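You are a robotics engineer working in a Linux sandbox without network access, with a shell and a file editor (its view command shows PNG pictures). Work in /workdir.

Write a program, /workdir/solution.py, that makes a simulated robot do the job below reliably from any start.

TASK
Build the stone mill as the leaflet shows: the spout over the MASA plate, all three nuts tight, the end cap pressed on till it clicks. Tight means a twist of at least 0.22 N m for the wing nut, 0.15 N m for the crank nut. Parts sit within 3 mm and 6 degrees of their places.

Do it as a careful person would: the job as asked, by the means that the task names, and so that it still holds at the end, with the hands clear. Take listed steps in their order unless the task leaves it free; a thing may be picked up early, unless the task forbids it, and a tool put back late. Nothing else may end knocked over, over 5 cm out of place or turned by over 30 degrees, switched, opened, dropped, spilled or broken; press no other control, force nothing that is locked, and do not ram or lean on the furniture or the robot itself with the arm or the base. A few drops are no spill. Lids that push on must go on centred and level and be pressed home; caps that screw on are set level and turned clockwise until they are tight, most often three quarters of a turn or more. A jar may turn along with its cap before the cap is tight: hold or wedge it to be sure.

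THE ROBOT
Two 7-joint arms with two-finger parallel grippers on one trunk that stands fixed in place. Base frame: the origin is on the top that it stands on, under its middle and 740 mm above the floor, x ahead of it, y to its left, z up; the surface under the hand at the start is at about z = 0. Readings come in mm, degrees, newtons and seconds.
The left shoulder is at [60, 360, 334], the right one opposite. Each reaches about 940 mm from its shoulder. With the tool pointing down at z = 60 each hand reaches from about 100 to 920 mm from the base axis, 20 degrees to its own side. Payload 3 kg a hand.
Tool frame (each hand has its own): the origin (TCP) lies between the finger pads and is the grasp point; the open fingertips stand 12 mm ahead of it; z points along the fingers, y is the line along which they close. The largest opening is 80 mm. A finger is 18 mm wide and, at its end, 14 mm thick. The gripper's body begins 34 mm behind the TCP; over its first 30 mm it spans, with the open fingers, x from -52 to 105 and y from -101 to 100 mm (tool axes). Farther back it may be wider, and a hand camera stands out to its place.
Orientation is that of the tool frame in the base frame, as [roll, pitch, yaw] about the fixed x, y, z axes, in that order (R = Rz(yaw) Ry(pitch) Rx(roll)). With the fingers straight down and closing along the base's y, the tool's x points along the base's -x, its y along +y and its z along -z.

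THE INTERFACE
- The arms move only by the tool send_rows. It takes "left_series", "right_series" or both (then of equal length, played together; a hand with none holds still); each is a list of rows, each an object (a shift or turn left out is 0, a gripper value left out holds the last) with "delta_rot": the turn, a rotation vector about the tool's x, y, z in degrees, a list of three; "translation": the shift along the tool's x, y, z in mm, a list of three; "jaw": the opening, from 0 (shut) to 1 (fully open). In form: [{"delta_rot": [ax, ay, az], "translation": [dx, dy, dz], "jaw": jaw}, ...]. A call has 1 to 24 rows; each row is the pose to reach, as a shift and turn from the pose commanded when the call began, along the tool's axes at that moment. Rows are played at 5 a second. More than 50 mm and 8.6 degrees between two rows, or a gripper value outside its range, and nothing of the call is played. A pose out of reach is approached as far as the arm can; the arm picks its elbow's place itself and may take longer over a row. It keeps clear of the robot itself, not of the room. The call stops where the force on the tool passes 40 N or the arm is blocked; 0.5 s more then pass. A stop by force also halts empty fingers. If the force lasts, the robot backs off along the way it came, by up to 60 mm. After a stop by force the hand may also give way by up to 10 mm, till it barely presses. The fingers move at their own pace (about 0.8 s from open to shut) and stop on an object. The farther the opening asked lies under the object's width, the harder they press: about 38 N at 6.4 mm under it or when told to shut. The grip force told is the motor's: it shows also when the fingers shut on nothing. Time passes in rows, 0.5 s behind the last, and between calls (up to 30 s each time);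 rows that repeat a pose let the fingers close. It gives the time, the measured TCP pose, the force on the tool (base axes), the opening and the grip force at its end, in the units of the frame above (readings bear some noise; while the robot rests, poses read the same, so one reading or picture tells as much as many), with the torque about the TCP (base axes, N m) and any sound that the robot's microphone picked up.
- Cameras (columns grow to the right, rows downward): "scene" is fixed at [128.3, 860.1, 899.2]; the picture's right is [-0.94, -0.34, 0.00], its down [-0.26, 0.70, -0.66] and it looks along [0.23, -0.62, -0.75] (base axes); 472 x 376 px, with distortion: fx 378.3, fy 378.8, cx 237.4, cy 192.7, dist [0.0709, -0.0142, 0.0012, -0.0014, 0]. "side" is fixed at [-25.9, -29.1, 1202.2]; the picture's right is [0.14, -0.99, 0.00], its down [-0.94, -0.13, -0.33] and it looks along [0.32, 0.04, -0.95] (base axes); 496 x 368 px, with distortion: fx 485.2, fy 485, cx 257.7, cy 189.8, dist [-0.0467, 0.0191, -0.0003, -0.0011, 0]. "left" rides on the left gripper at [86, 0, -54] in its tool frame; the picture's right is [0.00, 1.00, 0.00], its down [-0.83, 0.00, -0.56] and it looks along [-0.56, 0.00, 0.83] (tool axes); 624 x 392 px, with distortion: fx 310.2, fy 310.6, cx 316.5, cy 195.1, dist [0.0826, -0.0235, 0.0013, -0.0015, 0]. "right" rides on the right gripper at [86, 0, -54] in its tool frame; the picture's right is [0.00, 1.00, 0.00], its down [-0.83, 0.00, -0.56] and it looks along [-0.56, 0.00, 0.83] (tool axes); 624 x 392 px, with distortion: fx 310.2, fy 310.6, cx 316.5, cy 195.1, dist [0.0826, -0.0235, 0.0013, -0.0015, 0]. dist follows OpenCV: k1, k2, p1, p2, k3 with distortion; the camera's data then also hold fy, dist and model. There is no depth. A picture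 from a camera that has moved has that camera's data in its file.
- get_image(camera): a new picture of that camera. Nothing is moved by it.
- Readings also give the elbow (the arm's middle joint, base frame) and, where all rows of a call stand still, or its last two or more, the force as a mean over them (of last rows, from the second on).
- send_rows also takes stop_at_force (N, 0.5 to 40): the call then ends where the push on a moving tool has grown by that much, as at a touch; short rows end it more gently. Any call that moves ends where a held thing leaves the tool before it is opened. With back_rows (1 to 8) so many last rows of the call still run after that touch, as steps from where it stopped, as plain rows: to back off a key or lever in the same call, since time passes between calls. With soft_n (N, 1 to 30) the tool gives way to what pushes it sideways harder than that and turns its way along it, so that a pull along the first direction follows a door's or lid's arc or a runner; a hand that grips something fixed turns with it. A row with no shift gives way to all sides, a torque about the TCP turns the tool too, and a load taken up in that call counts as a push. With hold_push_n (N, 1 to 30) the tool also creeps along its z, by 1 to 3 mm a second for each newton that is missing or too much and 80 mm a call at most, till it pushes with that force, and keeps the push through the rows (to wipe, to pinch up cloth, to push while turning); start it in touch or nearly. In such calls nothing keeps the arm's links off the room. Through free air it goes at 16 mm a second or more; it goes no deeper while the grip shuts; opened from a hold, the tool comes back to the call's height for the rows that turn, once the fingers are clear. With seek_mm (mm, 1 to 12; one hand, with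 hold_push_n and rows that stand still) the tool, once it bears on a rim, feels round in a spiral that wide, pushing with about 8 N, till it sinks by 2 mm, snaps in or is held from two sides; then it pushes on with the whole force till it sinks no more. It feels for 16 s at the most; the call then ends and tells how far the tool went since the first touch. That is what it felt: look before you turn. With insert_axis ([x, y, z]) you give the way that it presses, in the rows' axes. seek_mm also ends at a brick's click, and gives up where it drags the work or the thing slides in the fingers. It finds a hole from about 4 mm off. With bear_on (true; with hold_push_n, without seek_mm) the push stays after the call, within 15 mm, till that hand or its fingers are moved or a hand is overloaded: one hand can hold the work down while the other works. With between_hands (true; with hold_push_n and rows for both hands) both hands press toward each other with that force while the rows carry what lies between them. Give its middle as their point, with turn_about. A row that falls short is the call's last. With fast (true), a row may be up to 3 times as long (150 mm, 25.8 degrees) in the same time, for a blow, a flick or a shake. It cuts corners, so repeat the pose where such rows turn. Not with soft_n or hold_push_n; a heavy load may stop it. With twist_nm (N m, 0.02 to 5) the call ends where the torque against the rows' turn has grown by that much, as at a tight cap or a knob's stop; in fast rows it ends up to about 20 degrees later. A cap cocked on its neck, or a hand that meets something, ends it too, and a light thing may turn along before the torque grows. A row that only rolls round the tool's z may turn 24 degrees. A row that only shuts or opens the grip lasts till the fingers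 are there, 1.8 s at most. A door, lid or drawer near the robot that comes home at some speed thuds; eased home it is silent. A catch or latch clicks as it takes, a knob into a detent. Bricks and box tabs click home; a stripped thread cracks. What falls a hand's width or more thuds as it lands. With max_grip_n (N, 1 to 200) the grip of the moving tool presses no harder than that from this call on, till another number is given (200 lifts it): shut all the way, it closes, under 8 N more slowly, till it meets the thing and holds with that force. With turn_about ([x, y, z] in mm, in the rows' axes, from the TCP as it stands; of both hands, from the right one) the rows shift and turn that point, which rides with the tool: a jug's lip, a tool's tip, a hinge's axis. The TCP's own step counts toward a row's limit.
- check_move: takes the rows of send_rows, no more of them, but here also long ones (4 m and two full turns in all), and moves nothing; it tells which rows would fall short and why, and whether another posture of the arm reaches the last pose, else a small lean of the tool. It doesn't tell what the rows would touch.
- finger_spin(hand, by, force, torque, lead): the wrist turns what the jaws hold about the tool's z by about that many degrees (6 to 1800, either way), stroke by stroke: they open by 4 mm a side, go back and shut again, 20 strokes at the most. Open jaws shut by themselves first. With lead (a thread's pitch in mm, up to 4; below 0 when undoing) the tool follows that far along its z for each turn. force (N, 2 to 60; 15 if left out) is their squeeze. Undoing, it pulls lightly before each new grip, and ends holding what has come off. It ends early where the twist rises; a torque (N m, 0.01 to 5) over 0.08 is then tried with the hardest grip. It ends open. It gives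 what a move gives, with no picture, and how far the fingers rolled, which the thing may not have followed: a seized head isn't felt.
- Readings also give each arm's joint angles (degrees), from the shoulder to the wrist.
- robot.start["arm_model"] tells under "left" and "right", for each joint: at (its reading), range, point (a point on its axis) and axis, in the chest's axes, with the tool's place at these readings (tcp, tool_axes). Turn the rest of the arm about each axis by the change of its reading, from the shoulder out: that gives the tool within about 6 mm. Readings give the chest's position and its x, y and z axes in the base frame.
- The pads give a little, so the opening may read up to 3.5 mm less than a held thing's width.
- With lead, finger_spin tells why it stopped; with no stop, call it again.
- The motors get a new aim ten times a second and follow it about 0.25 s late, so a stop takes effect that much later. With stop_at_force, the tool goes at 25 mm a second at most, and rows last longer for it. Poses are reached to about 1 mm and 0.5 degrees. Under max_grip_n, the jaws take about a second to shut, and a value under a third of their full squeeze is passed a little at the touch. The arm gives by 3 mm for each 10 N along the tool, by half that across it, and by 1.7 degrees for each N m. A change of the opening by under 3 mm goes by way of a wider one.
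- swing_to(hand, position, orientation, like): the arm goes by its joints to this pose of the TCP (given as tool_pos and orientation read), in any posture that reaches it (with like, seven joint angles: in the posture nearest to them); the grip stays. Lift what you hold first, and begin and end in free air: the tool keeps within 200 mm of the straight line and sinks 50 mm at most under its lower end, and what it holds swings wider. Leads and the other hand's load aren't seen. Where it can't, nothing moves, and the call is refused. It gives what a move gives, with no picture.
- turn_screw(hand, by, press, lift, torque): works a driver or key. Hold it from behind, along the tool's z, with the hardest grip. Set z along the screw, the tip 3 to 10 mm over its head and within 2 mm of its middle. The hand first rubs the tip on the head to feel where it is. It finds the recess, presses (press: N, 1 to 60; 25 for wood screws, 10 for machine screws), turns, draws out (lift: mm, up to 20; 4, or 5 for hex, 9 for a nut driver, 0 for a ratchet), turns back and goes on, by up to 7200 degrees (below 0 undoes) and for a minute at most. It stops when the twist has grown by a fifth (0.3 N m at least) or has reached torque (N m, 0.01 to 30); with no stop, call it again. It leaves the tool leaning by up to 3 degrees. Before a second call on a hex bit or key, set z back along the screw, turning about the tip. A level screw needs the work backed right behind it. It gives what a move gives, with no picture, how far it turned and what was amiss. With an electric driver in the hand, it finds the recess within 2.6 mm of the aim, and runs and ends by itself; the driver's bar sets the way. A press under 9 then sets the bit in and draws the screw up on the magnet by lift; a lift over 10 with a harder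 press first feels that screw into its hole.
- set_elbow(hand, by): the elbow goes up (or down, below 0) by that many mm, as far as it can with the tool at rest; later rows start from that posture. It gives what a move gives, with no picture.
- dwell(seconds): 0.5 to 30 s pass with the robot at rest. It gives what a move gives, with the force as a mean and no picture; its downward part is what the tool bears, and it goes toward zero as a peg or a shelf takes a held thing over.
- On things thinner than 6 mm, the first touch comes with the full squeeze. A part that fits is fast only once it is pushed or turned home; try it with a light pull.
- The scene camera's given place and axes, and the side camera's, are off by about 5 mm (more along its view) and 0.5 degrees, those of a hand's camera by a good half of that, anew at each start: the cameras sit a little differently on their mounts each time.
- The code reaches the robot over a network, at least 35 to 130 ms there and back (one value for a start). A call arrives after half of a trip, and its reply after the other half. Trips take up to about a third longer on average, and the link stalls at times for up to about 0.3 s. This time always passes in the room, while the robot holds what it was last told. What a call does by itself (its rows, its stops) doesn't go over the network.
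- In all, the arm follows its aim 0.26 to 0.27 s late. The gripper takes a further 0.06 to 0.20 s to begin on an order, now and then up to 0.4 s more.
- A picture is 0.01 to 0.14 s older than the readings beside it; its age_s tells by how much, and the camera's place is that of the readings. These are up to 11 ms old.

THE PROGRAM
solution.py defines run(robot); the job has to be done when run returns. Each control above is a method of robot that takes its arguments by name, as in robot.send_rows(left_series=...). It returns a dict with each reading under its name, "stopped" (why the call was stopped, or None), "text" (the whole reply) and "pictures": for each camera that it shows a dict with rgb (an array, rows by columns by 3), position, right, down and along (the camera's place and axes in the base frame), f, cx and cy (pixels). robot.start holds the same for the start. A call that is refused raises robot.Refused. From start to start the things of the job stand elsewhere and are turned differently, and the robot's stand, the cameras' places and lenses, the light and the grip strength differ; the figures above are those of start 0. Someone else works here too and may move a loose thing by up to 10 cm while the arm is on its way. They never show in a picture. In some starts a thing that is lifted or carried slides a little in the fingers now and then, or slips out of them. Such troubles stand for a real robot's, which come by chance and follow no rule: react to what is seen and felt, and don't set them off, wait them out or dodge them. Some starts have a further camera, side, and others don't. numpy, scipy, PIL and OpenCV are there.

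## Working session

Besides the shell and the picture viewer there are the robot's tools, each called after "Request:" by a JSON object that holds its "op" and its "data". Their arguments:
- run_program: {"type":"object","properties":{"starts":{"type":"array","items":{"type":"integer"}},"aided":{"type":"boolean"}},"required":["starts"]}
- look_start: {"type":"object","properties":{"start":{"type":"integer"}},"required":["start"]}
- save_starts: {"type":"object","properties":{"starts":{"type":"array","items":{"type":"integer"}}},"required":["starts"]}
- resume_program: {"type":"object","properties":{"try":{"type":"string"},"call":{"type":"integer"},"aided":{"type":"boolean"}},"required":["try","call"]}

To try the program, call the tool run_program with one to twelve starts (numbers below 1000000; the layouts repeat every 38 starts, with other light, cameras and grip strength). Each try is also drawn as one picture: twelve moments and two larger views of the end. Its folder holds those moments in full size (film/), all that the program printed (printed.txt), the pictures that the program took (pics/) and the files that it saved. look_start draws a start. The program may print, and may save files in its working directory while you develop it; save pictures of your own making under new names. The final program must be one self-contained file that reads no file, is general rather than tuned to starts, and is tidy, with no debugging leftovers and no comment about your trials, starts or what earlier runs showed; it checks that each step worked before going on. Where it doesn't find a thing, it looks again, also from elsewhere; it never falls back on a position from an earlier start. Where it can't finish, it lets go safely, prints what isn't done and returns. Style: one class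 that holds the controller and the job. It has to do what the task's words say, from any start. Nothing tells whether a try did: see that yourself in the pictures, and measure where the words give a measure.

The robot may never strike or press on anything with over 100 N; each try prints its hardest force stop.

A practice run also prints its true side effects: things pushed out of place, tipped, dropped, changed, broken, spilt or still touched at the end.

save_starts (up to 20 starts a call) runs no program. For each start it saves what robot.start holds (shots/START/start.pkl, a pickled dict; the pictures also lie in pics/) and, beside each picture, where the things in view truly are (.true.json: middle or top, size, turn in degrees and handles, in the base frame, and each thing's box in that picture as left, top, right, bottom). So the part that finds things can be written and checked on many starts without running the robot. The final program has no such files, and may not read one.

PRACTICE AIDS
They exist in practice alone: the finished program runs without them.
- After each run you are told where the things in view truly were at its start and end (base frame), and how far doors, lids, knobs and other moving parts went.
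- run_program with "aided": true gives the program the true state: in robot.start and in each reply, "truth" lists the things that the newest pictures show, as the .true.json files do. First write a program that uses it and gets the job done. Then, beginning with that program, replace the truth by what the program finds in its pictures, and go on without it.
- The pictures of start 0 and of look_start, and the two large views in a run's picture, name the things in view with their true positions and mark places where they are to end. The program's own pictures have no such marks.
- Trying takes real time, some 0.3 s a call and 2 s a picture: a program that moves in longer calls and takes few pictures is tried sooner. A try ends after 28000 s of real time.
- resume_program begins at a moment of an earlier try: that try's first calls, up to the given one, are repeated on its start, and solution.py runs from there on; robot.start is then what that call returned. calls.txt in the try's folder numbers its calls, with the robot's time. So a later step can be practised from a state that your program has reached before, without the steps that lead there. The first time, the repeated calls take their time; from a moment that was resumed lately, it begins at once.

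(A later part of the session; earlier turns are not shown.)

```bash
cd /workdir; cat src/p_steps.py; sed -n 1,300p src/q_work.py
```

```text
    # ------------------------------------------------------------ where each part belongs

    def on_spindle(self, height):
        """The pose on the spindle's axis at this height; the spindle leans until the bush is in."""
        spindle = self.parts["spindle"]
        return (spindle.pose if spindle.seated else raised(self.base, SPINDLE_FOOT)) @ shift(z=height - SPINDLE_FOOT)

    def step_for(self, part):
        """The poses in which the part is let go, and the way down to them from where it first meets its mate.

        The way is a list of points that rise; short tells how far the part slides on by itself.
        """
        name, mill, top = part.sort, self.base, SPINDLE_FOOT + SPINDLE.high[2]
        runner, crank = self.parts["runner stone"], self.parts["crank"]
        short = part.kind.short
        if name == "wing nut":
            taken = [other.pose[:3, 3] for other in self.parts.values() if other.sort == name and other.seated]
            posts = [mill @ shift(0, y, 160) for y in (POST_Y, -POST_Y)]
            seat = next(post for post in posts if all(norm(post[:3, 3] - place) > 50 for place in taken))
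            way = [seat @ shift(z=5.5)]
        elif name in ON_PIN:
            pin = crank.pose @ shift(-CRANK_ARM)
            seat, way = pin @ shift(z=GRIP_FOOT if name == "grip" else 66), [pin @ shift(z=CRANK.high[2])]
        elif name in ("trough", "bed stone", "spindle"):
            height, entry = {"trough": (18, 34), "bed stone": (21.5, 42), "spindle": (SPINDLE_FOOT, 52)}[name]
            seat, way = raised(mill, height), [raised(mill, entry)]
        elif name == "hopper":
            seat = shift(*runner.pose[:2, 3], 79.5)
            way = [raised(seat, top - 79.5)]
        elif name == "bridge":
            seat, way = raised(mill, 140) @ turn(z=90), [raised(mill, 168), self.on_spindle(184), self.on_spindle(top)]
        elif name == "bush":
            seat, way = raised(mill, 140), [raised(mill, 154), self.on_spindle(160), self.on_spindle(top)]
        else:
            height = {"runner stone": 51.5, "feed worm": 66, "crank": CRANK_FOOT, "crank nut": top - 5}[name]
            seat, way = self.on_spindle(height + short), [self.on_spindle(top)]
        period = {"spindle": 5, "crank": 90, "wing nut": 15}.get(name, part.kind.period or 15)
        way = np.array([pose[:3, 3] for pose in [seat] + way])
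        return Record(poses=[seat @ turn(z=angle) for angle in range(0, 360, period)], way=way, short=short,
                      free={"hopper": 95, "spindle": 16, "bed stone": 7}.get(name, 0),
                      rise={"trough": 170, "spindle": 130}.get(name, way[-1, 2] + 16) - seat[2, 3])

    # ------------------------------------------------------------ taking and putting

    def note(self, *what):
        pass

    def held_body(self, view):
        load = self.load[view.hand]
        return [(load.part.shape, view.tool @ load.pose)] if load else []

    def localise(self, view):
        """Corrects the view's and the tool's pose by where the base shows in the view."""
        screens = [body for body in self.bodies() if body[0] is not BASE] + self.held_body(view)
        base, support = fit_pose([view], BASE, self.base, (1.2, 1.2, 1, 0.12, 0.12, 0.12), screens, shift(*view.tool[:3, 3]), 1)
        self.note("drift", untwist(inv(self.base) @ base), support)
        if support > 0.25:
            view.camera, view.tool = self.base @ inv(base) @ view.camera, self.base @ inv(base) @ view.tool
            self.bias[view.hand] = view.tool @ inv(view.reading)
        return view

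    def fit_held(self, view, pose, spread, searches):
        """The held part's pose in the tool's frame that suits the view best, and its support."""
        shape = self.load[view.hand].part.shape
        fitted, support = fit_pose([view], shape, view.tool @ pose, spread, self.bodies(), view.tool, searches)
        return inv(view.tool) @ fitted, support

    def check_hold(self, view):
        """Follows the held part where it has slid or swung in the fingers."""
        load = self.load[view.hand]
        pivot = load.part.kind.pivot
        seen, support = self.fit_held(view, load.seen, SNUG, 1)
        for angles, gain in (((0,), 1.15), ((-9, 9, -18, 18, -27, 27, -36, 36), 1.4)):
            if support < (1.0 if len(angles) == 1 else 0.62) * load.support:
                fits = [self.fit_held(view, turn(y=angle) @ load.seen, (3, 0.5, 3, pivot / 3, max(pivot, abs(angle) / 4), pivot / 2.5), 2)
                        for angle in angles]
                best = max(fits, key=lambda fit: fit[1])
                if best[1] > gain * support + 0.02:
                    seen, support = best
        self.note("slid", untwist(seen @ inv(load.seen)), support, load.support)
        load.pose, load.seen = seen @ inv(load.seen) @ load.pose, seen
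        if support < 0.3 * load.support:
            raise Trouble(f"the {load.part.name} does not sit in the fingers as it did")
        return view

    def confirm(self, part, views, spread, least=0.1):
        """Fits the part's pose to the views; the last of them has to bear it out."""
        before, part.trail = part.pose, [apply(part.pose, part.shape.middle)]
        self.refit(part, views, spread)
        score = self.score(part, views[-1:])
        self.note("confirm", untwist(inv(before) @ part.pose), score)
        if score < least and part.seated:
            part.pose = before
        elif score < least:
            part.pose = None
            raise Trouble(f"the {part.name} is not where it was")

    def come_down(self, part, move):
        """Brings the open fingers to the part, and looks at it twice on the way."""
        hand, grasp = move.hand, move.grasp
        part.tried = [(hand, part.pose @ grasp.pose), (hand, move.pose @ grasp.pose)]
        self.set_jaws(hand, grasp.opening)
        self.travel(hand, move.pick_joints)
        rise, views = self.pick_rise(part), [self.look(hand)]
        self.confirm(part, views, ON_TABLE)
        goal = part.pose @ grasp.pose
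        self.glide(hand, (raised(goal, rise), 5), (raised(goal, 7), 5), stop_at_force=6)
        self.confirm(part, views + [self.look(hand)], NEAR_TABLE, 0.06)
        self.glide(hand, (part.pose @ grasp.pose, 2), stop_at_force=5)

    def take_hold(self, part, move):
        hand, grasp = move.hand, move.grasp
        self.come_down(part, move)
        self.set_jaws(hand, 0)
        if abs(self.opening(hand) - grasp.width) > 2.5 + grasp.width / 15:
            self.set_jaws(hand, grasp.opening)
            raise Trouble(f"the fingers missed the {part.name}")
        part.pose = shift(*grasp.offset * self.tool(hand)[:3, 1]) @ part.pose

    def rake(self, part):
        """Draws the part out of a tight place; tells if there was a way."""
        move = self.plan_rake(part)
        self.note("rake", move.cost)
        if np.isinf(move.cost):
            return False
        way = move.pose @ inv(part.pose)
        self.come_down(part, move)
        if part.sort == "spindle":
            self.set_jaws(move.hand, 0)
        self.glide(move.hand, (way @ self.commanded(move.hand), 4), stop_at_force=12)
        part.pose = shift(*-4 * unit(way[:3, 3])) @ way @ part.pose
        self.glide(move.hand, (shift(*-3 * unit(way[:3, 3])) @ self.tool(move.hand), 3))
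        self.release(move.hand, move.grasp.opening, self.pick_rise(part))
        self.confirm(part, [self.look(move.hand)], ON_TABLE)
        return True

    def pick(self, part, move):
        hand, rise = move.hand, self.pick_rise(part)
        self.take_hold(part, move)
        view, others = self.look(hand), self.bodies([part.name])
        level, level_support = fit_pose([view], part.shape, part.pose, ON_TABLE, others)
        tilted, tilted_support = fit_pose([view], part.shape, part.pose, (2, 2, 2, 3, 3, 3), others, view.tool)
        part.pose = tilted if part.kind.pivot > 1 and tilted_support > 1.3 * level_support else level
        load = Record(part=part, pose=inv(view.tool) @ part.pose, grasp=move.grasp, opening=self.opening(hand))
        self.load[hand], part.on_mill = load, False
        load.seen, load.support = self.fit_held(view, load.pose, SNUG, 0)
        self.note("grasp", untwist(load.pose @ move.grasp.pose), load.support, self.opening(hand))
        self.glide(hand, (raised(self.commanded(hand), rise), 12))
        load.weight = -self.state[hand + "_force"][2]

    def take(self, part, ends):
        """Picks the part up as suits the stations best, and returns the plan; if it is hemmed in, a neighbour is moved away."""
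        move = self.plan_transfer(part, ends)
        if np.isinf(move.cost):
            self.clear_round(part)
            raise Trouble(f"no hand can take hold of the {part.name}")
        self.note("plan", part.name, move.hand, move.final, move.cost, untwist(move.grasp.pose @ DOWN))
        self.pick(part, move)
        return move

    def clear_round(self, part):
        other = self.worst_neighbour(part) if np.isinf(self.hold_cost(part)) else None
        holds = other and self.holds(other)
        if holds and holds.grasps:
            move = self.best_transfer(holds, holds, self.transfer_costs(holds, holds), False)
            self.note("clearing", other.name, move.cost)
            self.pick(other, move)
            self.set_aside(move.hand, apply(part.pose, part.shape.middle))

    def holding(self, hand, pose):
        """The tool pose that puts the held part at this pose."""
        return pose @ inv(self.load[hand].pose)

    def carried(self, hand):
        return self.tool(hand) @ self.load[hand].pose

    def carry(self, move, poses, rise):
        """Takes the held part to above its place, or to another of the poses if it has slid; returns the place and a view."""
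        hand, load = move.hand, self.load[move.hand]
        for _ in range(4):
            self.travel(hand, move.place_joints)
            view = self.check_hold(self.look(hand))
            if norm(untwist(load.pose @ move.grasp.pose)) < 6:
                return move.pose, view
            move = self.plan_carry(hand, poses, rise)
            if np.isinf(move.cost):
                break
        raise Trouble(f"the {load.part.name} has slid too far in the fingers")

    def release(self, hand, opening, rise):
        self.load[hand] = None
        if all(self.set_jaws(hand, opening) for _ in range(3)):
            raise Trouble(f"the {hand} hand could not let go")
        self.glide(hand, (raised(self.tool(hand), 15), 5), (raised(self.tool(hand), rise), 15))

    def put_down(self, part, move):
        hand = move.hand
        pose = self.carry(move, like_poses(move.pose, part.kind), 40)[0]
        self.glide(hand, *[(self.holding(hand, raised(pose, height)), pace) for height, pace in ((7, 5), (-4, 1))], stop_at_force=3)
        part.pose = pose
        part.relays += 1
        self.release(hand, move.grasp.opening, self.pick_rise(part))
        if part.strayed and KINDS[part.sort].tipped:
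            part.pose, part.trail = None, [apply(pose, part.shape.middle)]
        else:
            self.confirm(part, [self.look(hand)], ON_TABLE)

    # ------------------------------------------------------------ seating a part

    def fit_crank(self, views, yaw, held=()):
        """The crank's pose near this yaw that suits the views best, and its support; it droops until its nut is tight."""
        shape = CRANK_WITH_GRIP if self.parts["grip"].seated else CRANK
        spread = (1.4, 1.4, 0.4, 0.7, 0.7, 3.5) if self.parts["crank nut"].done else (0.7, 0.7, 0.4, 2.2, 2.2, 3.5)
        pose = shift(*self.base[:2, 3], CRANK_FOOT) @ turn(z=yaw)
        return fit_pose(views, shape, pose, spread, self.bodies(("crank",) + ON_PIN) + list(held))

    def sight_mate(self, view):
        """Fits the lean and the turn of the spindle, or of the crank once that is on."""
        spindle, crank, held = self.parts["spindle"], self.parts["crank"], self.held_body(view)
        if crank.seated:
            pose, support = self.fit_crank([view], yaw_of(crank.pose), held)
            self.note("mate", untwist(inv(self.base) @ pose), support)
            if support > 0.15:
                self.place_crank(pose)
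        elif spindle.seated:
            lean = 0.05 if self.parts["bush"].seated else 0.5
            upright = shift(*self.base[:2, 3], SPINDLE_FOOT) @ turn(z=yaw_of(spindle.pose))
            spindle.pose = fit_pose([view], SPINDLE, upright, (0.3, 0.3, 0.1, lean, lean, 6), self.bodies(["spindle"]) + held)[0]
            self.note("mate", untwist(inv(self.base) @ spindle.pose))

    def place_crank(self, pose):
        moved = pose @ inv(self.parts["crank"].pose)
        for part in (self.parts[name] for name in ("crank", "grip", "end cap")):
            if part.seated:
                part.pose = moved @ part.pose

    def find_crank(self):
        """Looks from above how far the crank has turned, and from lower down as well if that leaves a doubt."""
        hub, before, views = raised(self.base, CRANK_FOOT), yaw_of(self.parts["crank"].pose), []
        for height, elevations in ((250, (86, 74, 62)), (210, (58, 46)), (300, (70, 82))):
            with self.avoiding(solid(lathe([(0, 95), (90, 95)])), hub):
                views += [self.localise(view) for view in self.look_from_above(self.HANDS, hub[:3, 3], height, elevations)]
            fits = [self.fit_crank(views, before + angle) for angle in range(-176, 180, 8)]
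            pose, support = max(fits, key=lambda fit: fit[1] * (1.3 if abs(wrap(yaw_of(fit[0]) - before)) < 15 else 1))
            self.note("crank", untwist(inv(self.base) @ pose), before, yaw_of(pose), support, np.array([fit[1] for fit in fits]))
            if support > 0.3:
                break
        if support < 0.15:
            raise Trouble("the crank is not to be seen on the spindle")
        self.place_crank(pose)

    def feel_in(self, hand, seat, way):
        """Lets the held part sink along its way. Where it comes to stand on a rim, it is rubbed round or set on anew.

        Rubbing would drag the crank along, so on its pin the part is always lifted and aimed again. A part that goes
        onto a square of the spindle is rocked only at that square, and takes the spindle along as it is turned back.
        """
        load = self.load[hand]
        sort, near, on_pin = load.part.kind, min(5, (way[-1, 2] - seat[2, 3]) / 2.2), load.part.sort in ON_PIN
        loose = self.parts["spindle"].seated and not self.parts["bush"].seated and sort is not KINDS["bridge"]

        def tool_at(height, offset):
            x, y = (np.interp(height, way[:, 2], way[:, k]) + offset[k] for k in (0, 1))
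            return self.holding(hand, shift(x, y, height) @ turn(z=offset[2]) @ shift(*-seat[:3, 3]) @ seat)

        middle, stalls, height = np.zeros(3), 0, self.carried(hand)[2, 3]
        for _ in range(60):
            rows = int(np.clip((height - seat[2, 3]) / (0.4 * sort.push) + (1 if sort.short else 3), 3, 12 if sort.push < 4 else 20))
            offsets, at_square = np.zeros((rows, 3)), sort.square and abs(height - sort.square) < 9
            slack = sort.slack if at_square or not sort.square else 0
            if stalls and (on_pin or (stalls % 3 != 0 if loose else stalls % 4 == 0)):
                offsets = np.tile(np.clip(self.random.normal(size=3), -2, 2) * (1, 1, slack) * min(0.4 + 0.12 * stalls, 2), (7, 1))
                self.glide(hand, (raised(self.commanded(hand), 3.5), 4), (tool_at(height + 3, middle + offsets[0]), 4))
            elif stalls:
                offsets = spiral(min(0.8 + 0.7 * stalls, 3.5), slack * min(stalls / 2, 2), self.random.uniform(0, 7))
            poses = [tool_at(height, middle + offset) for offset in offsets]
            if norm(untwist(inv(self.commanded(hand)) @ poses[0])[3:]) > 7:
                self.glide(hand, (poses[0], 4))
            self.bear_down(hand, poses, sort.push)
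            force = np.array(self.state[hand + "_force"]) + (0, 0, load.weight)
            sunk, height = height - self.carried(hand)[2, 3], self.carried(hand)[2, 3]
            self.note("felt", stalls, height - seat[2, 3], middle + offsets[-1], force)
            stalled = sunk < 0.25 * sort.push * len(offsets) and (sunk < 1.8 or force[2] > sort.push / 2)
            if height < seat[2, 3] - 4:
                raise Trouble(f"the {load.part.name} went past its seat")
            if height - seat[2, 3] < (near if stalled else 2.5 if sort.short else -np.inf):
                return
            if sunk > 1.8:
                middle, stalls = middle + offsets[-1] * (1, 1, not sort.square), 0
            stalls += stalled
            if norm(force[:2]) > 2.5:
                middle[:2] += force[:2] / 6 + 0.4 * unit(force[:2])
            if stalled and on_pin:
                self.glide(hand, (tool_at(way[-1, 2] + 14, middle), 5))
                self.sight_mate(self.localise(self.check_hold(self.look(hand))))
                way, middle = self.step_for(load.part).way, np.zeros(3)
                height = way[-1, 2]
            elif stalled and stalls % 3 == 0:
                self.check_hold(self.localise(self.look(hand)))
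                height = self.carried(hand)[2, 3]
            if stalls > 14:
                break
        if at_square:
            self.parts["spindle"].pose = self.parts["spindle"].pose @ turn(z=30)
        raise Trouble(f"the {load.part.name} would not go down")

    def seat(self, part, move):
        """Takes the held part to its seat; returns the pose that it is to have there."""
        hand, step = move.hand, self.step_for(part)
        seat, view = self.carry(move, [move.pose] if part.sort == "crank" else step.poses, step.rise)
        for height, options in ((10, {}), (3, dict(stop_at_force=8))):
            self.sight_mate(self.localise(view or self.check_hold(self.look(hand))))
            step, view = self.step_for(part), None
            seat = min(step.poses, key=lambda pose: norm(untwist(inv(seat) @ pose)))
            self.glide(hand, (self.holding(hand, shift(*step.way[-1] + (0, 0, height) - seat[:3, 3]) @ seat), 10), **options)
        if step.free:
            self.glide(hand, (raised(self.commanded(hand), -step.free), 5), stop_at_force=5)
        self.feel_in(hand, seat, step.way)
        self.note("seated at", untwist(inv(self.base) @ self.carried(hand)))
        return seat @ shift(z=-step.short)

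    def check_seat(self, part, hand):
        """Looks whether the part lies where it belongs, in doubt from the side as well."""
        view = self.localise(self.look(hand))
        if part.sort in ON_PIN:
            self.sight_mate(view)
        seat, part.trail = part.pose, [apply(part.pose, part.shape.middle)]
        part.pose, support = fit_pose([view], part.shape, seat, (1.2, 1.2, 1.2, 1, 1, 3), self.bodies([part.name]))
        miss = untwist(inv(seat) @ part.pose)
        self.note("lies at", untwist(inv(self.base) @ part.pose), miss, support)
        if support < 0.4 or norm(miss[:3]) > 3 or norm(miss[3:5]) > 4:
            self.look_at_seat(part, [seat], 1.5, 0.15)
        if not part.seated:
            raise Trouble(f"the {part.name} is not in its seat")

    # ------------------------------------------------------------ nuts and the cap

    def free_turn(self, hand, part):
        """How far the tool can roll back and ahead; over the crank nut its body has to stay clear of the pin."""
        arm, span, off = self.arms[hand], 180, 0
        if part.sort == "crank nut":
```

```bash
cd /workdir; sed -n 300,600p src/q_work.py
```

```text
        if part.sort == "crank nut":
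            span, off = NUT_STROKE, wrap(yaw_of(self.tool(hand)) - yaw_of(self.parts["crank"].pose), 180)
        low, high = np.sort((arm.limits[:, 6] - self.joints(hand)[6]) * np.sign(arm.axes[6] @ arm.tool[:3, 2]))
        return max(min(-low - 10, span - off), 0), min(high - 10, span + off)

    def roll(self, hand, part, angle, pace, torque):
        """Turns the gripped nut clockwise while bearing down on it; tells if its twist reached the torque."""
        count, before = int(np.ceil(angle / pace)), self.tool(hand)
        poses = [self.commanded(hand) @ turn(z=angle * k / count) for k in range(1, count + 1)]
        stopped = self.bear_down(hand, poses, 3, twist_nm=torque)
        rolled = wrap(yaw_of(before) - yaw_of(self.tool(hand)) - 150) + 150
        sunk = min(NUT_LEAD[part.sort] * rolled / 360, part.pose[2, 3] - NUT_HOME[part.sort])
        part.pose = shift(*np.array(self.state[hand + "_force"][:2]) / 20, -sunk) @ part.pose @ turn(z=-rolled)
        self.note("stroke", angle, rolled, torque, part.pose[:3, 3] - self.base[:3, 3], self.state[hand + "_moment"], self.state[hand + "_force"], self.opening(hand), stopped and stopped[:50])
        return "torque" in (stopped or "") or self.state[hand + "_moment"][2] > torque - 0.04

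    def regrip(self, hand, part, grasp, back):
        """Lets go of the nut, rolls back and grips it again."""
        over_nut = shift(*part.pose[:3, 3] + grasp.pose[:3, 3]) @ turn(z=yaw_of(self.commanded(hand) @ DOWN)) @ DOWN
        centred, count = inv(self.commanded(hand)) @ over_nut, int(np.ceil(back / 23.5))
        steps = [np.eye(4), centred] + [centred @ turn(z=-back * k / count) for k in range(1, count + 1)]
        self.play(hand, steps + steps[-1:], [part_span(part.shape) + 12] * len(steps) + [0])
        if abs(self.opening(hand) - grasp.width) > 4:
            raise Trouble(f"the fingers lost their grip on the {part.name}")

    def screw_down(self, part, move, strokes):
        """Runs the gripped nut down in quick strokes until it is snug, then turns it slowly; tells if it got tight.

        A weak grip slides round on a tight nut, so less twist is asked each time, though always more than the task does.
        """
        hand, snug, slides = move.hand, False, 0
        for _ in range(strokes):
            ahead = self.free_turn(hand, part)[1]
            if ahead > 45 and snug:
                if self.roll(hand, part, min(ahead, 66), 3, NUT_TWIST[part.sort] * max(1 - slides / 12, 0.72)):
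                    return True
                snug, slides = False, slides + 1
            elif ahead > 25 and not snug:
                snug = self.roll(hand, part, ahead, 22.5, 0.15)
                slides = slides if snug else 0
            back = self.free_turn(hand, part)[0]
            self.regrip(hand, part, move.grasp, back - back % 180 if part.kind.period else back)
        return False

    def tighten(self, part, move):
        tight = self.screw_down(part, move, 40)
        self.release(move.hand, part_span(part.shape) + 12, 40)
        if not tight:
            raise Trouble(f"the {part.name} would not get tight")

    def tighten_wing_nut(self, part):
        """Takes hold of a wing nut that is already on its thread, and tightens it."""
        spots = self.stations(part, [part.pose], [grasp for grasp in part.kind.grasps if grasp.exact], self.pick_rise(part))
        move = self.best_transfer(spots, spots, self.transfer_costs(spots, spots), True)
        if np.isinf(move.cost):
            raise Trouble(f"no hand can get at the {part.name} to tighten it")
        self.take_hold(part, move)
        self.tighten(part, move)
        self.check_nut(part, move.hand)

    def tighten_crank_nut(self, part):
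        """One hand tightens the nut while the other forks the crank's pin, so that the spindle can't turn along."""
        crank = self.parts["crank"].pose
        move = self.plan_pair(crank)
        self.note("pair", vars(move))
        if np.isinf(move.cost):
            raise Trouble("no hand can hold the crank while the other turns its nut")
        helper, fork = move.helper, move.fork
        part.pose = raised(move.pose, part.pose[2, 3] - move.pose[2, 3])
        self.take_hold(part, move)
        self.set_jaws(helper, fork.opening)
        self.travel(helper, move.fork_joints)
        try:
            self.glide(helper, (crank @ fork.pose @ shift(z=-70), 10), (crank @ fork.pose, 5), stop_at_force=5)
            self.set_jaws(helper, 0)
            if abs(self.opening(helper) - fork.width) > 3:
                raise Trouble("the fingers missed the crank's pin")
            self.set_jaws(helper, fork.width + 4)
            self.tighten(part, move)
        finally:
            self.set_jaws(helper, fork.opening)
            self.glide(helper, (crank @ fork.pose @ shift(z=-70), 10))
        self.check_nut(part, move.hand)

    def check_nut(self, part, hand):
        """Looks whether the nut has gone all the way down."""
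        view, home = self.localise(self.look(hand)), NUT_HOME[part.sort]
        fits = [fit_pose([view], part.shape, raised(part.pose, home + height - part.pose[2, 3]), (1, 1, 1.5, 0.1, 0.1, 15),
                         self.bodies([part.name])) for height in (0, 3.5, 7)]
        reckoned = part.pose[2, 3]
        part.pose = max(fits, key=lambda fit: fit[1] * (1.5 if abs(fit[0][2, 3] - reckoned) < 2 else 1))[0]
        self.note("nut lies at", untwist(inv(self.base) @ part.pose), [fit[1] for fit in fits])
        if part.pose[2, 3] > home + 3:
            raise Trouble(f"the {part.name} has stuck on its thread")

    def clicked(self):
        return any("snap" in sound or "click" in sound for sound in self.sounds)

    def press_home(self, hand):
        for force in (12, 22, 32):
            if not self.clicked():
                self.glide(hand, (raised(self.tool(hand), -4 - force / 3), 1), stop_at_force=force)
        self.note("sounds", self.sounds)
        if not self.clicked():
            raise Trouble("the end cap did not click")

    # ------------------------------------------------------------ the job

    def fit_part(self, part):
        """Takes the part one stage further; tells if it is fitted."""
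        if part.kind.righted:
            self.put_down(part, self.take(part, self.righting_stations(part)))
            return False
        if part.seated and part.sort not in NUT_HOME:
            return True
        if self.parts["crank"].seated and (part.sort != "crank nut" or part.seated):
            self.find_crank()
        if part.seated:
            (self.tighten_wing_nut if part.sort == "wing nut" else self.tighten_crank_nut)(part)
            return True
        if part.sort in DRAWS and not part.on_mill and self.hold_cost(part) > 12 and self.rake(part):
            return False
        step = self.step_for(part)
        move = self.take(part, self.seat_stations(part, step))
        hand = move.hand
        if not move.final:
            self.put_down(part, move)
            return False
        self.sounds = []
        part.pose = self.seat(part, move)
        if part.sort == "end cap":
            self.press_home(hand)
            part.pose = raised(part.pose, -1)
        if part.sort == "crank":
            part.pose = part.pose @ turn(y=-DROOP)
        if part.sort in NUT_HOME:
            part.pose, part.seated, self.load[hand] = self.carried(hand), True, None
        if part.sort == "wing nut":
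            self.tighten(part, move)
            self.check_nut(part, hand)
            return True
        if part.sort == "crank nut":
            self.screw_down(part, move, 4)
            self.release(hand, move.grasp.opening, 40)
            return False
        part.seated = True
        self.release(hand, move.grasp.opening, step.rise)
        self.check_seat(part, hand)
        return True

    def withdraw(self, hand):
        """Lifts the hand straight up as far as the arm allows, clear of the mill if it is over it."""
        tool, load = self.tool(hand), self.load[hand]
        middle = self.carried(hand) if load else tool
        height = 255 if norm(middle[:2, 3] - self.base[:2, 3]) < 150 else 110
        if not load and (self.gripping(hand) or self.opening(hand) < 12):
            self.set_jaws(hand, self.opening(hand) + 30)
        if middle[2, 3] < height:
            with suppress(Trouble):
                self.glide(hand, (raised(tool, height - middle[2, 3]), 5), stop_at_force=20)

    def set_aside(self, hand, away_from=(0, 0, 0)):
        """Puts the held part down on the open table; if it has swung too far in the fingers, the table swings it back."""
        part, grasp = self.load[hand].part, self.load[hand].grasp
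        places = [np.concatenate([like_poses(pose, part.kind) for pose in poses])
                  for poses in self.free_poses(part) if norm(poses[0, :3, 3] - away_from) > 170]
        for move in (self.plan_carry(hand, poses, 40) for poses in places):
            if move.cost < 10:
                return self.put_down(part, move)
        for move in (self.plan_carry(hand, poses, 130, grasp) for poses in places):
            if move.cost < 10:
                self.travel(hand, move.place_joints)
                self.glide(hand, (move.pose @ grasp.pose, 5), stop_at_force=15)
                part.pose, part.trail = None, [apply(move.pose, part.shape.middle)]
                return self.release(hand, grasp.opening, 70)
        raise Trouble(f"there is no place to put the {part.name} down")

    def free_hand(self, hand):
        self.withdraw(hand)
        if self.load[hand]:
            self.set_aside(hand)

    def persist(self, part, work):
        """Repeats a piece of work until it tells that it is done, and picks up the thread after any trouble."""
        troubles = []
        for _ in range(16):
            try:
                for hand in self.HANDS if self.shaken else ():
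                    self.free_hand(hand)
                self.shaken = False
                if part.pose is None:
                    self.search(part)
                if work(part):
                    return
            except self.troubles as error:
                self.note("TROUBLE", error)
                troubles, self.shaken = troubles + [str(error)], True
                part.shunned, part.tried = part.shunned + part.tried, []
                if troubles.count(str(error)) > (1 if "nowhere" in str(error) else 3):
                    break
        raise Trouble(troubles[-1] if troubles else f"the {part.name} could not be brought to its seat")

    def hold_cost(self, part):
        return self.least_cost(self.holds(part))

    def make_room(self):
        """Moves aside those parts which the growing mill would put out of reach."""
        places, later = [part.pose for part in self.parts.values()], []
        for part in self.parts.values():
            step = self.step_for(part)
            near = part.pose is not None and norm((apply(part.pose, part.shape.middle) - self.base[:3, 3])[:2]) < 300
            ends = self.seat_stations(part, step) if near and part.sort != "trough" else None
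            if ends and ends.grasps:
                cost = self.plan_direct(part, ends).cost - ends.costs.min() if part.sort == "spindle" else self.hold_cost(part)
                later.append((part, ends, cost))
            part.pose, part.seated = raised(step.poses[0], -step.short), True
        for part, place in zip(self.parts.values(), places):
            part.pose, part.seated = place, False
        for part, ends, cost in later:
            self.note("room", part.name, cost, self.hold_cost(part))
            if cost > max(self.hold_cost(part) + 2, 5):
                with suppress(Trouble):
                    self.persist(part, lambda _: self.move_aside(part, ends))

    def move_aside(self, part, ends):
        move = self.plan_relay(part, ends)
        if np.isfinite(move.cost):
            self.pick(part, move)
            self.put_down(part, move)
        return True

    def build(self):
        """Fits the parts in the leaflet's order; it stops at a part that can't be brought to its seat."""
        self.survey()
        self.make_room()
        for part in self.parts.values():
            try:
                self.persist(part, self.fit_part)
                part.done = True
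            except Trouble as trouble:
                if not part.seated:
                    raise
                print(f"Going on, although {trouble}.")

    def run(self):
        try:
            self.build()
        except self.troubles as trouble:
            print(f"Giving up: {trouble}.")
        finally:
            for step, hand in product((self.free_hand, self.park), self.HANDS):
                with suppress(*self.troubles):
                    step(hand)
        undone = [name for name, part in self.parts.items() if not part.done]
        print("Not done: " + ", ".join(undone) if undone else "The mill is built.")


def run(robot):
    MillBuilder(robot).run()
```

```bash
cd /workdir; cat src/n_see.py
```

```text
    # ------------------------------------------------------------ finding the mill and its parts

    def look_from_above(self, hands, point, height, elevations=(90, 78, 66), screens=()):
        """A list with a clear view of the point, as near to the height and the first elevation as an arm gets; or an empty one."""
        ways = np.array(list(product((1, 1.3), elevations, range(0, 360, 30))))
        poses = np.array([viewpoint(point, far * height / np.sin(np.radians(steep)), steep, bearing) for far, steep, bearing in ways])
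        spots = np.array([(0, 0, 3), (15, 0, 3), (-15, 0, 3), (0, 15, 3), (0, -15, 3)], float) + point
        screens = self.stand + list(screens or self.fixtures.values())
        clear = np.array([unhidden(spots, (pose @ MOUNT)[:3, 3], screens).mean() for pose in poses])
        hand = self.reach(hands, poses, 3 * ways[:, 0] + np.abs(elevations[0] - ways[:, 1]) / 12 + 20 * (1 - clear))
        return [self.look(hand)] if hand else []

    def sweep(self, xs, ys, height):
        """Views of the table from above these places, which are counted from the base."""
        spots = [self.base[:3, 3] + (x, y, 0) for k, y in enumerate(ys) for x in xs[::1 if k % 2 else -1]]
        divide = np.clip(50, min(spot[1] for spot in spots) + 1, max(spot[1] for spot in spots) - 1)
        return [view for spot in spots for view in self.look_from_above([self.HANDS[int(spot[1] < divide)]], spot, height)]

    def mask(self, views, bodies=()):
        """Marks the pixels of each view that show neither the robot nor the wall nor the bodies."""
        for view in views:
            hidden = covered(view, finger_bodies(view.tool, view.opening) + self.stand + list(bodies))
            view.open = ~hidden & (table_points(view)[..., 0] < self.wall - 2)

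    def survey(self):
        """Finds the base, the room round it and all the parts."""
        views = []
        with self.avoiding(UNSEEN, np.eye(4)):
            self.park("right")
            for hand, spot in (("left", (350, 300, 0)), ("right", (350, -50, 0)), ("left", (400, 550, 0)), ("right", (400, -300, 0))):
                if self.base is None:
                    views += self.look_from_above([hand], spot, 520)
                    self.base = self.find_base(views)
            if self.base is None:
                raise Trouble("the mill's base is nowhere to be seen")
            views += self.sweep((-170, 130), (460, 230, 0, -230, -460), 440)
        self.study(views)
        for _ in range(3):
            views += [view for part in self.unproven() for view in self.inspect(part)]
            self.find_parts(self.missing(), views)
        for part in self.missing():
            with suppress(Trouble):
                self.search(part)
        self.map_clutter(views)

    def study(self, views):
        found = self.find_base(views)
        self.base = self.base if found is None else found
        self.calibrate(views)
        self.wall = 1000.0
        self.mask(views)
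        self.base = max((self.base, self.base @ turn(z=180)), key=lambda pose: self.plate_contrast(views, pose))
        self.fixtures["base"] = (BASE, self.base)
        self.find_room(views)
        self.find_parts(self.missing(), views)
        self.map_clutter(views)

    def unproven(self):
        return sorted((part for part in self.parts.values() if part.pose is not None and not part.proven),
                      key=lambda part: -part.pose[1, 3])

    def inspect(self, part):
        """Looks at the part from close by, and forgets its place if it isn't there."""
        middle, others = apply(part.pose, part.shape.middle), self.bodies([part.name])
        height = 190 + 0.3 * norm(part.shape.high - part.shape.low)
        views = self.look_from_above(self.HANDS, middle, height, (74, 86, 62, 50), others)
        for elevations in ((46, 58), (64, 38), (34, 52)) if views and part.strayed and KINDS[part.sort].tipped else ():
            views += self.look_from_above(self.HANDS, middle, height - 60, elevations, others)
            if self.find_attitude(part, views):
                break
        if views:
            self.refit(part, views, anew=True)
        part.proven = not views or self.score(part, views) > (0.13 if part.kind.righted else 0.19)
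        if not part.proven:
            part.mistaken.append(middle)
            part.pose = None
        return views

    def find_attitude(self, part, views):
        """Finds from close views which way up a part lies that may have fallen; tells if that is beyond doubt."""
        upright, others, fits = KINDS[part.sort], self.bodies([part.name]), []
        place = shift(*apply(part.pose, part.shape.middle)[:2])
        self.mask(views, others)
        for sort in [upright] + upright.tipped:
            rest, spread = resting(part.shape, sort.rest), (4, 4, 1.5 if sort.righted else 0.01, 0.01, 0.01, 12)
            pose, support = max((fit_pose(views, part.shape, place @ turn(z=yaw) @ rest, spread, others, place)
                                 for yaw in range(0, sort.outline_period or 1, 30)), key=lambda fit: fit[1])
            fits.append((support * overlap(views, part.shape, pose, sort.colours) * (0.9 if sort.righted else 1), sort, pose))
        self.note("attitude", [(round(fit[0], 2), round(tilt_of(fit[2]))) for fit in fits])
        (best, part.kind, part.pose), (second, _, _) = sorted(fits, key=lambda fit: -fit[0])[:2]
        return best > 1.3 * second

    def refit(self, part, views, spread=ON_TABLE, anew=False):
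        """Fits a part on the table to the views; anew also tries its other turns."""
        self.mask(views, self.bodies([part.name]))
        seeds = [part.pose]
        if anew and part.sort == "spindle":
            middle = shift(*apply(part.pose, part.shape.middle))
            seeds = [middle @ turn(z=angle) @ inv(middle) @ part.pose @ shift(z=z) for angle in SIDES for z in (-12, 0, 12)]
        elif anew and part.kind.period and not part.kind.outline_period:
            seeds = [part.pose @ turn(z=angle) for angle in range(0, 180, 15)]
        others = self.bodies([part.name])
        part.pose = max((fit_pose(views, part.shape, seed, spread, others) for seed in seeds), key=lambda fit: fit[1])[0]

    def score(self, part, views):
        """How well the edges and the colours in the views bear out the part's pose, from 0 to 1.

        A wing nut's sides mirror the table's colour, so its edges count on their own if they fit well.
        """
        support = fit_pose(views, part.shape, part.pose, SNUG, self.bodies([part.name]), searches=0)[1]
        return support * max(overlap(views, part.shape, part.pose, part.kind.colours), 2 * (support - 0.27) * (part.sort == "wing nut"))

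    def search(self, part):
        """Looks for a part that isn't where it was: where it was last seen or held, in the mill, then all over the table."""
        places = part.trail + [self.base[:3, 3] + (x, y, 0) for y in (0, 230, 460, -230, -460) for x in (-170, 130)]
        part.pose, part.mistaken, part.strayed, part.on_mill, views = None, [], True, False, []
        for count, place in enumerate(np.array(places) * (1, 1, 0)):
            if count == len(part.trail) and self.find_in_mill(part):
                return
            with self.avoiding(solid(lathe([(0, 200), (85, 200)])), shift(*place)):
                views += self.look_from_above(self.HANDS, place, 330, screens=self.bodies())
            for _ in range(2):
                self.find_parts([part], views, place)
                if part.pose is not None:
                    views += self.inspect(part)
                if part.pose is not None:
                    return
        raise Trouble(f"the {part.name} is nowhere to be seen")

    def find_in_mill(self, part):
        """Looks whether a part that was lost over its seat has slid down its way; tells if so."""
        part.kind = KINDS[part.sort]
        seats = self.step_for(part).poses
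        if not part.trail or norm((part.trail[-1] - apply(seats[0], part.shape.middle))[:2]) > 25:
            return False
        seats = [raised(seat, -part.kind.short) for seat in seats[::len(seats) // 12 or 1]]
        self.look_at_seat(part, seats if part.kind.period else seats[:1], 1.1, 0.35)
        if part.sort in NUT_HOME or part.sort == "end cap":
            part.seated, part.on_mill = False, part.pose is not None
        return part.pose is not None

    def look_at_seat(self, part, seats, trust, least):
        """Finds from the side whether the part is in one of the seats, stuck above it, or not there at all."""
        part.pose, middle = None, apply(seats[0], part.shape.middle)
        with self.avoiding(solid(lathe([(z, part_span(part.shape) / 2) for z in (100, 260)])), shift(*middle[:2])):
            views = self.look_from_above(self.HANDS, middle + (0, 0, 30), 190, (46, 58, 70))
        views, others = [self.localise(view) for view in views], self.bodies()
        fits = [(*fit_pose(views, part.shape, raised(seat, height), (1.5, 1.5, 3 if height else 1.2, 1.5, 1.5, 5), others), seat, height)
                for seat in seats for height in range(0, 140, 7)]
        pose, support, seat, height = max(fits, key=lambda fit: fit[1] * (1 if fit[3] else trust))
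        miss = untwist(inv(seat) @ pose)
        self.note("from the side", untwist(inv(self.base) @ pose), miss, support, np.array([fit[1] for fit in fits]))
        part.pose = pose if support > least else None
        part.seated = part.pose is not None and norm(miss[:3]) < 3 and norm(miss[3:5]) < 4
        part.on_mill = part.pose is not None and not part.seated

    def missing(self):
        return [part for part in self.parts.values() if part.pose is None]

    def find_base(self, views):
        self.mask(views)
        grid = table_grid((150, 620), (-500, 800))
        evidence = level_map(views, [share_of(tints_of(view), (BOARD, RED)) for view in views], grid, 18)[0]
        fits = []
        for pose in likely_places(evidence, grid, BASE, np.eye(4), 180, 5):
            pose = shift(*pose[:3, 3]) @ turn(z=wrap(yaw_of(pose), 180))
            fits += [fit_pose([view], BASE, pose, ON_TABLE) for view in best_views(views, pose[:3, 3], 2)]
        pose, support = max(fits, key=lambda fit: fit[1], default=(None, 0))
        return pose if support > 0.3 else None

    def calibrate(self, views):
        """Finds how each camera really sits on its hand, from the finger pads and from the base."""
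        merged = [pad_view([view for view in views if view.hand == hand]) for hand in self.HANDS]
        pads = [(view, points, tangents, 4 * weights) for view in merged
                for points, tangents, weights in [pad_edges(view.opening)]]
        self.mount = {view.hand: rough_mount(view) for view in merged}
        for _ in range(2):
            for view in views:
                view.camera = view.told @ self.mount[view.hand]
            sights = [(view, *seen_edges(view, BASE, inv(view.camera) @ self.base, finger_bodies(view.tool, view.opening)))
                      for view in views]
            sights = [sight for sight in sights if len(sight[1]) > 150]

            def trial(values):
                mounts = {hand: self.mount[hand] @ twist(six) for hand, six in zip(self.HANDS, values[3:].reshape(2, 6))}
                return mounts, self.base @ shift(*values[:2]) @ turn(z=values[2])

            def seen_as(values):
                mounts, base = trial(values)
                return ([inv(sight[0].told @ mounts[sight[0].hand]) @ base for sight in sights]
                        + [inv(MOUNT @ mounts[hand]) for hand in self.HANDS])

            spread = [3, 3, 3] + [2, 2, 2, 0.5, 0.5, 0.5] * 2
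            self.mount, self.base = trial(fit_edges(sights + pads, seen_as, spread, (4, 2.5, 1.5))[0])
        for view in views:
            view.camera = view.told @ self.mount[view.hand]

    def plate_contrast(self, views, pose):
        """How much yellower the middle of the base's front is than its ends, if the base has this pose."""
        contrasts = [0.0]
        spots = apply(pose, [[(-85, y + k, z) for k in range(-24, 25, 6) for z in (5, 9, 13)] for y in (0, -75, 75)])
        for view in views:
            pixels, eye = pixels_of(view, spots), apply(inv(pose), view.camera[:3, 3])
            if eye[0] < -110 and in_picture(view, pixels).all() and sample(view.open.astype(np.float32), pixels).min() > 0.5:
                tints = sample(tints_of(view), pixels).mean(1)
                contrasts.append((tints[1:] - tints[0])[:, :2].sum(1).min())
        return max(contrasts)

    def find_room(self, views):
        """Finds the wall and the leaflet."""
        grid = table_grid((self.base[0, 3] + 60, 950), (self.base[1, 3] - 600, self.base[1, 3] + 600))
        for view in views:
            view.bare = cv2.erode((bare_table(view) & view.open).astype(np.float32), np.ones((3, 3)))
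        taken = not_bare(views, grid)[0]
        self.wall = np.percentile(np.where(taken, 0, grid[..., 0]).max(0), 70) + 3
        taken = np.where(grid[..., 0] < self.wall - 4, taken, 0.5).astype(np.float32)
        for pose in likely_places(taken, grid, LEAFLET, turn(z=-16), 33, 1):
            self.fixtures["leaflet"] = (LEAFLET, fit_pose(best_views(views, pose[:3, 3], 6), LEAFLET, pose, ON_TABLE)[0])

    def candidates(self, sort, views, grid, allowed):
        """Poses on the table at which the views may show this kind of part, with their scores."""
        evidence = level_map(views, [share_of(tints_of(view), sort.colours) for view in views], grid, sort.level)[0]
        poses = likely_places(evidence, grid, sort.shape, sort.rest, sort.outline_period, 10, allowed)
        if sort.shape is SPINDLE or sort.shape is CRANK:
            poses += [shift(*middle) @ turn(z=180) @ shift(*-middle) @ pose
                      for pose in poses[:3] for middle in [apply(pose, sort.shape.middle)]]
        rough = [(pose, best_views(views, apply(pose, sort.shape.middle), 4)) for pose in poses]
        rough = sorted(((overlap(near, sort.shape, pose, sort.colours), pose, near) for pose, near in rough),
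                       key=lambda entry: -entry[0])
        found = []
        for agreement, pose, near in rough[:5]:
            if agreement > 0.5 * rough[0][0]:
                pose, support = fit_pose(near, sort.shape, pose, ON_TABLE, searches=1)
                found.append(Record(kind=sort, pose=pose, score=support * overlap(near, sort.shape, pose, sort.colours)))
        return found

    def find_parts(self, parts, views, around=None):
        """Gives the parts the poses that suit the views best, the large ones first; it searches around a point if given."""
        if around is None:
            grid = table_grid((-60, self.wall), self.base[1, 3] + np.array([-700, 700]))
        else:
            grid = table_grid(around[0] + np.array([-240, 240]), around[1] + np.array([-240, 240]))
        for large in (True, False):
            wanted = [part for part in parts if (norm(part.shape.high - part.shape.low) > 100) == large]
            self.mask(views, self.bodies())
            allowed = large or ~large_patches(views, grid, () if around is None else self.bodies())
            sorts = [KINDS[name] for name in dict.fromkeys(part.sort for part in wanted)]
            sorts += [way for sort in sorts for way in sort.tipped if around is not None]
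            found = [entry for sort in sorts for entry in self.candidates(sort, views, grid, allowed)]
            for entry in sorted(found, key=lambda entry: -entry.score):
                part = next((part for part in wanted if part.shape is entry.kind.shape and part.pose is None), None)
                if part and entry.score > 0.12 and not self.taken(part, entry.pose):
                    part.pose, part.kind = entry.pose, entry.kind

    def taken(self, part, pose):
        """Whether the part would share its place with a known one, or lie where it was not found before."""
        middle = apply(pose, part.shape.middle)
        for other in self.parts.values():
            if other.pose is not None and other is not part and not other.seated:
                for a, here, b, there in ((part, pose, other, other.pose), (other, other.pose, part, pose)):
                    spot = apply(inv(there) @ here, a.shape.middle)
                    if norm((spot - b.shape.middle)[:2] / (b.shape.high - b.shape.low)[:2]) < 0.5 and b.sort != "spindle":
                        return True
        return any(norm(middle - place) < 12 for place in part.mistaken)

    def map_clutter(self, views, cell=6.0):
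        """Maps whatever else stands on the table, from where it hides the table top."""
        grid = table_grid((-60, self.wall - 8), self.base[1, 3] + np.array([-800, 800]), cell)
        self.mask(views)
        for view in views:
            known = covered(view, self.bodies() + self.stand, 5)
            bare = (bare_table(view) & view.open) | known
            view.bare = cv2.erode(cv2.medianBlur(bare.astype(np.float32), 3), np.ones((5, 5)))
        table = np.zeros(grid.shape[:2], np.uint8)
        spots = np.argwhere(ndimage.binary_opening(~not_bare(views, grid)[0], iterations=4))
        cv2.fillConvexPoly(table, cv2.convexHull(spots[:, ::-1].astype(np.int32)), 1)
        filled = np.zeros(table.shape + (36,), bool)
        for k in range(int(110 / cell)):
            filled[..., k] = np.all(not_bare(views, grid + (0, 0, k * cell)), 0)
        filled &= ndimage.binary_erosion(table, iterations=4)[..., None]
        filled &= ndimage.binary_dilation(filled[..., 1:4].all(2), iterations=6)[..., None]
        filled = np.maximum.accumulate(filled[..., ::-1], 2)[..., ::-1]
        distances = np.minimum(ndimage.distance_transform_edt(~filled) * cell - cell / 2, 100) if filled.any() else filled + 100.0
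        self.clutter = Record(corner=grid[0, 0], cell=cell, distances=distances)

    def new_part(self, name):
        sort = name if name in KINDS else name.split(" ", 1)[1]
        return Record(name=name, sort=sort, kind=KINDS[sort], shape=KINDS[sort].shape, pose=None, seated=False, on_mill=False,
                      proven=False, strayed=False, relays=0, done=False, mistaken=[], trail=[], tried=[], shunned=[])
```

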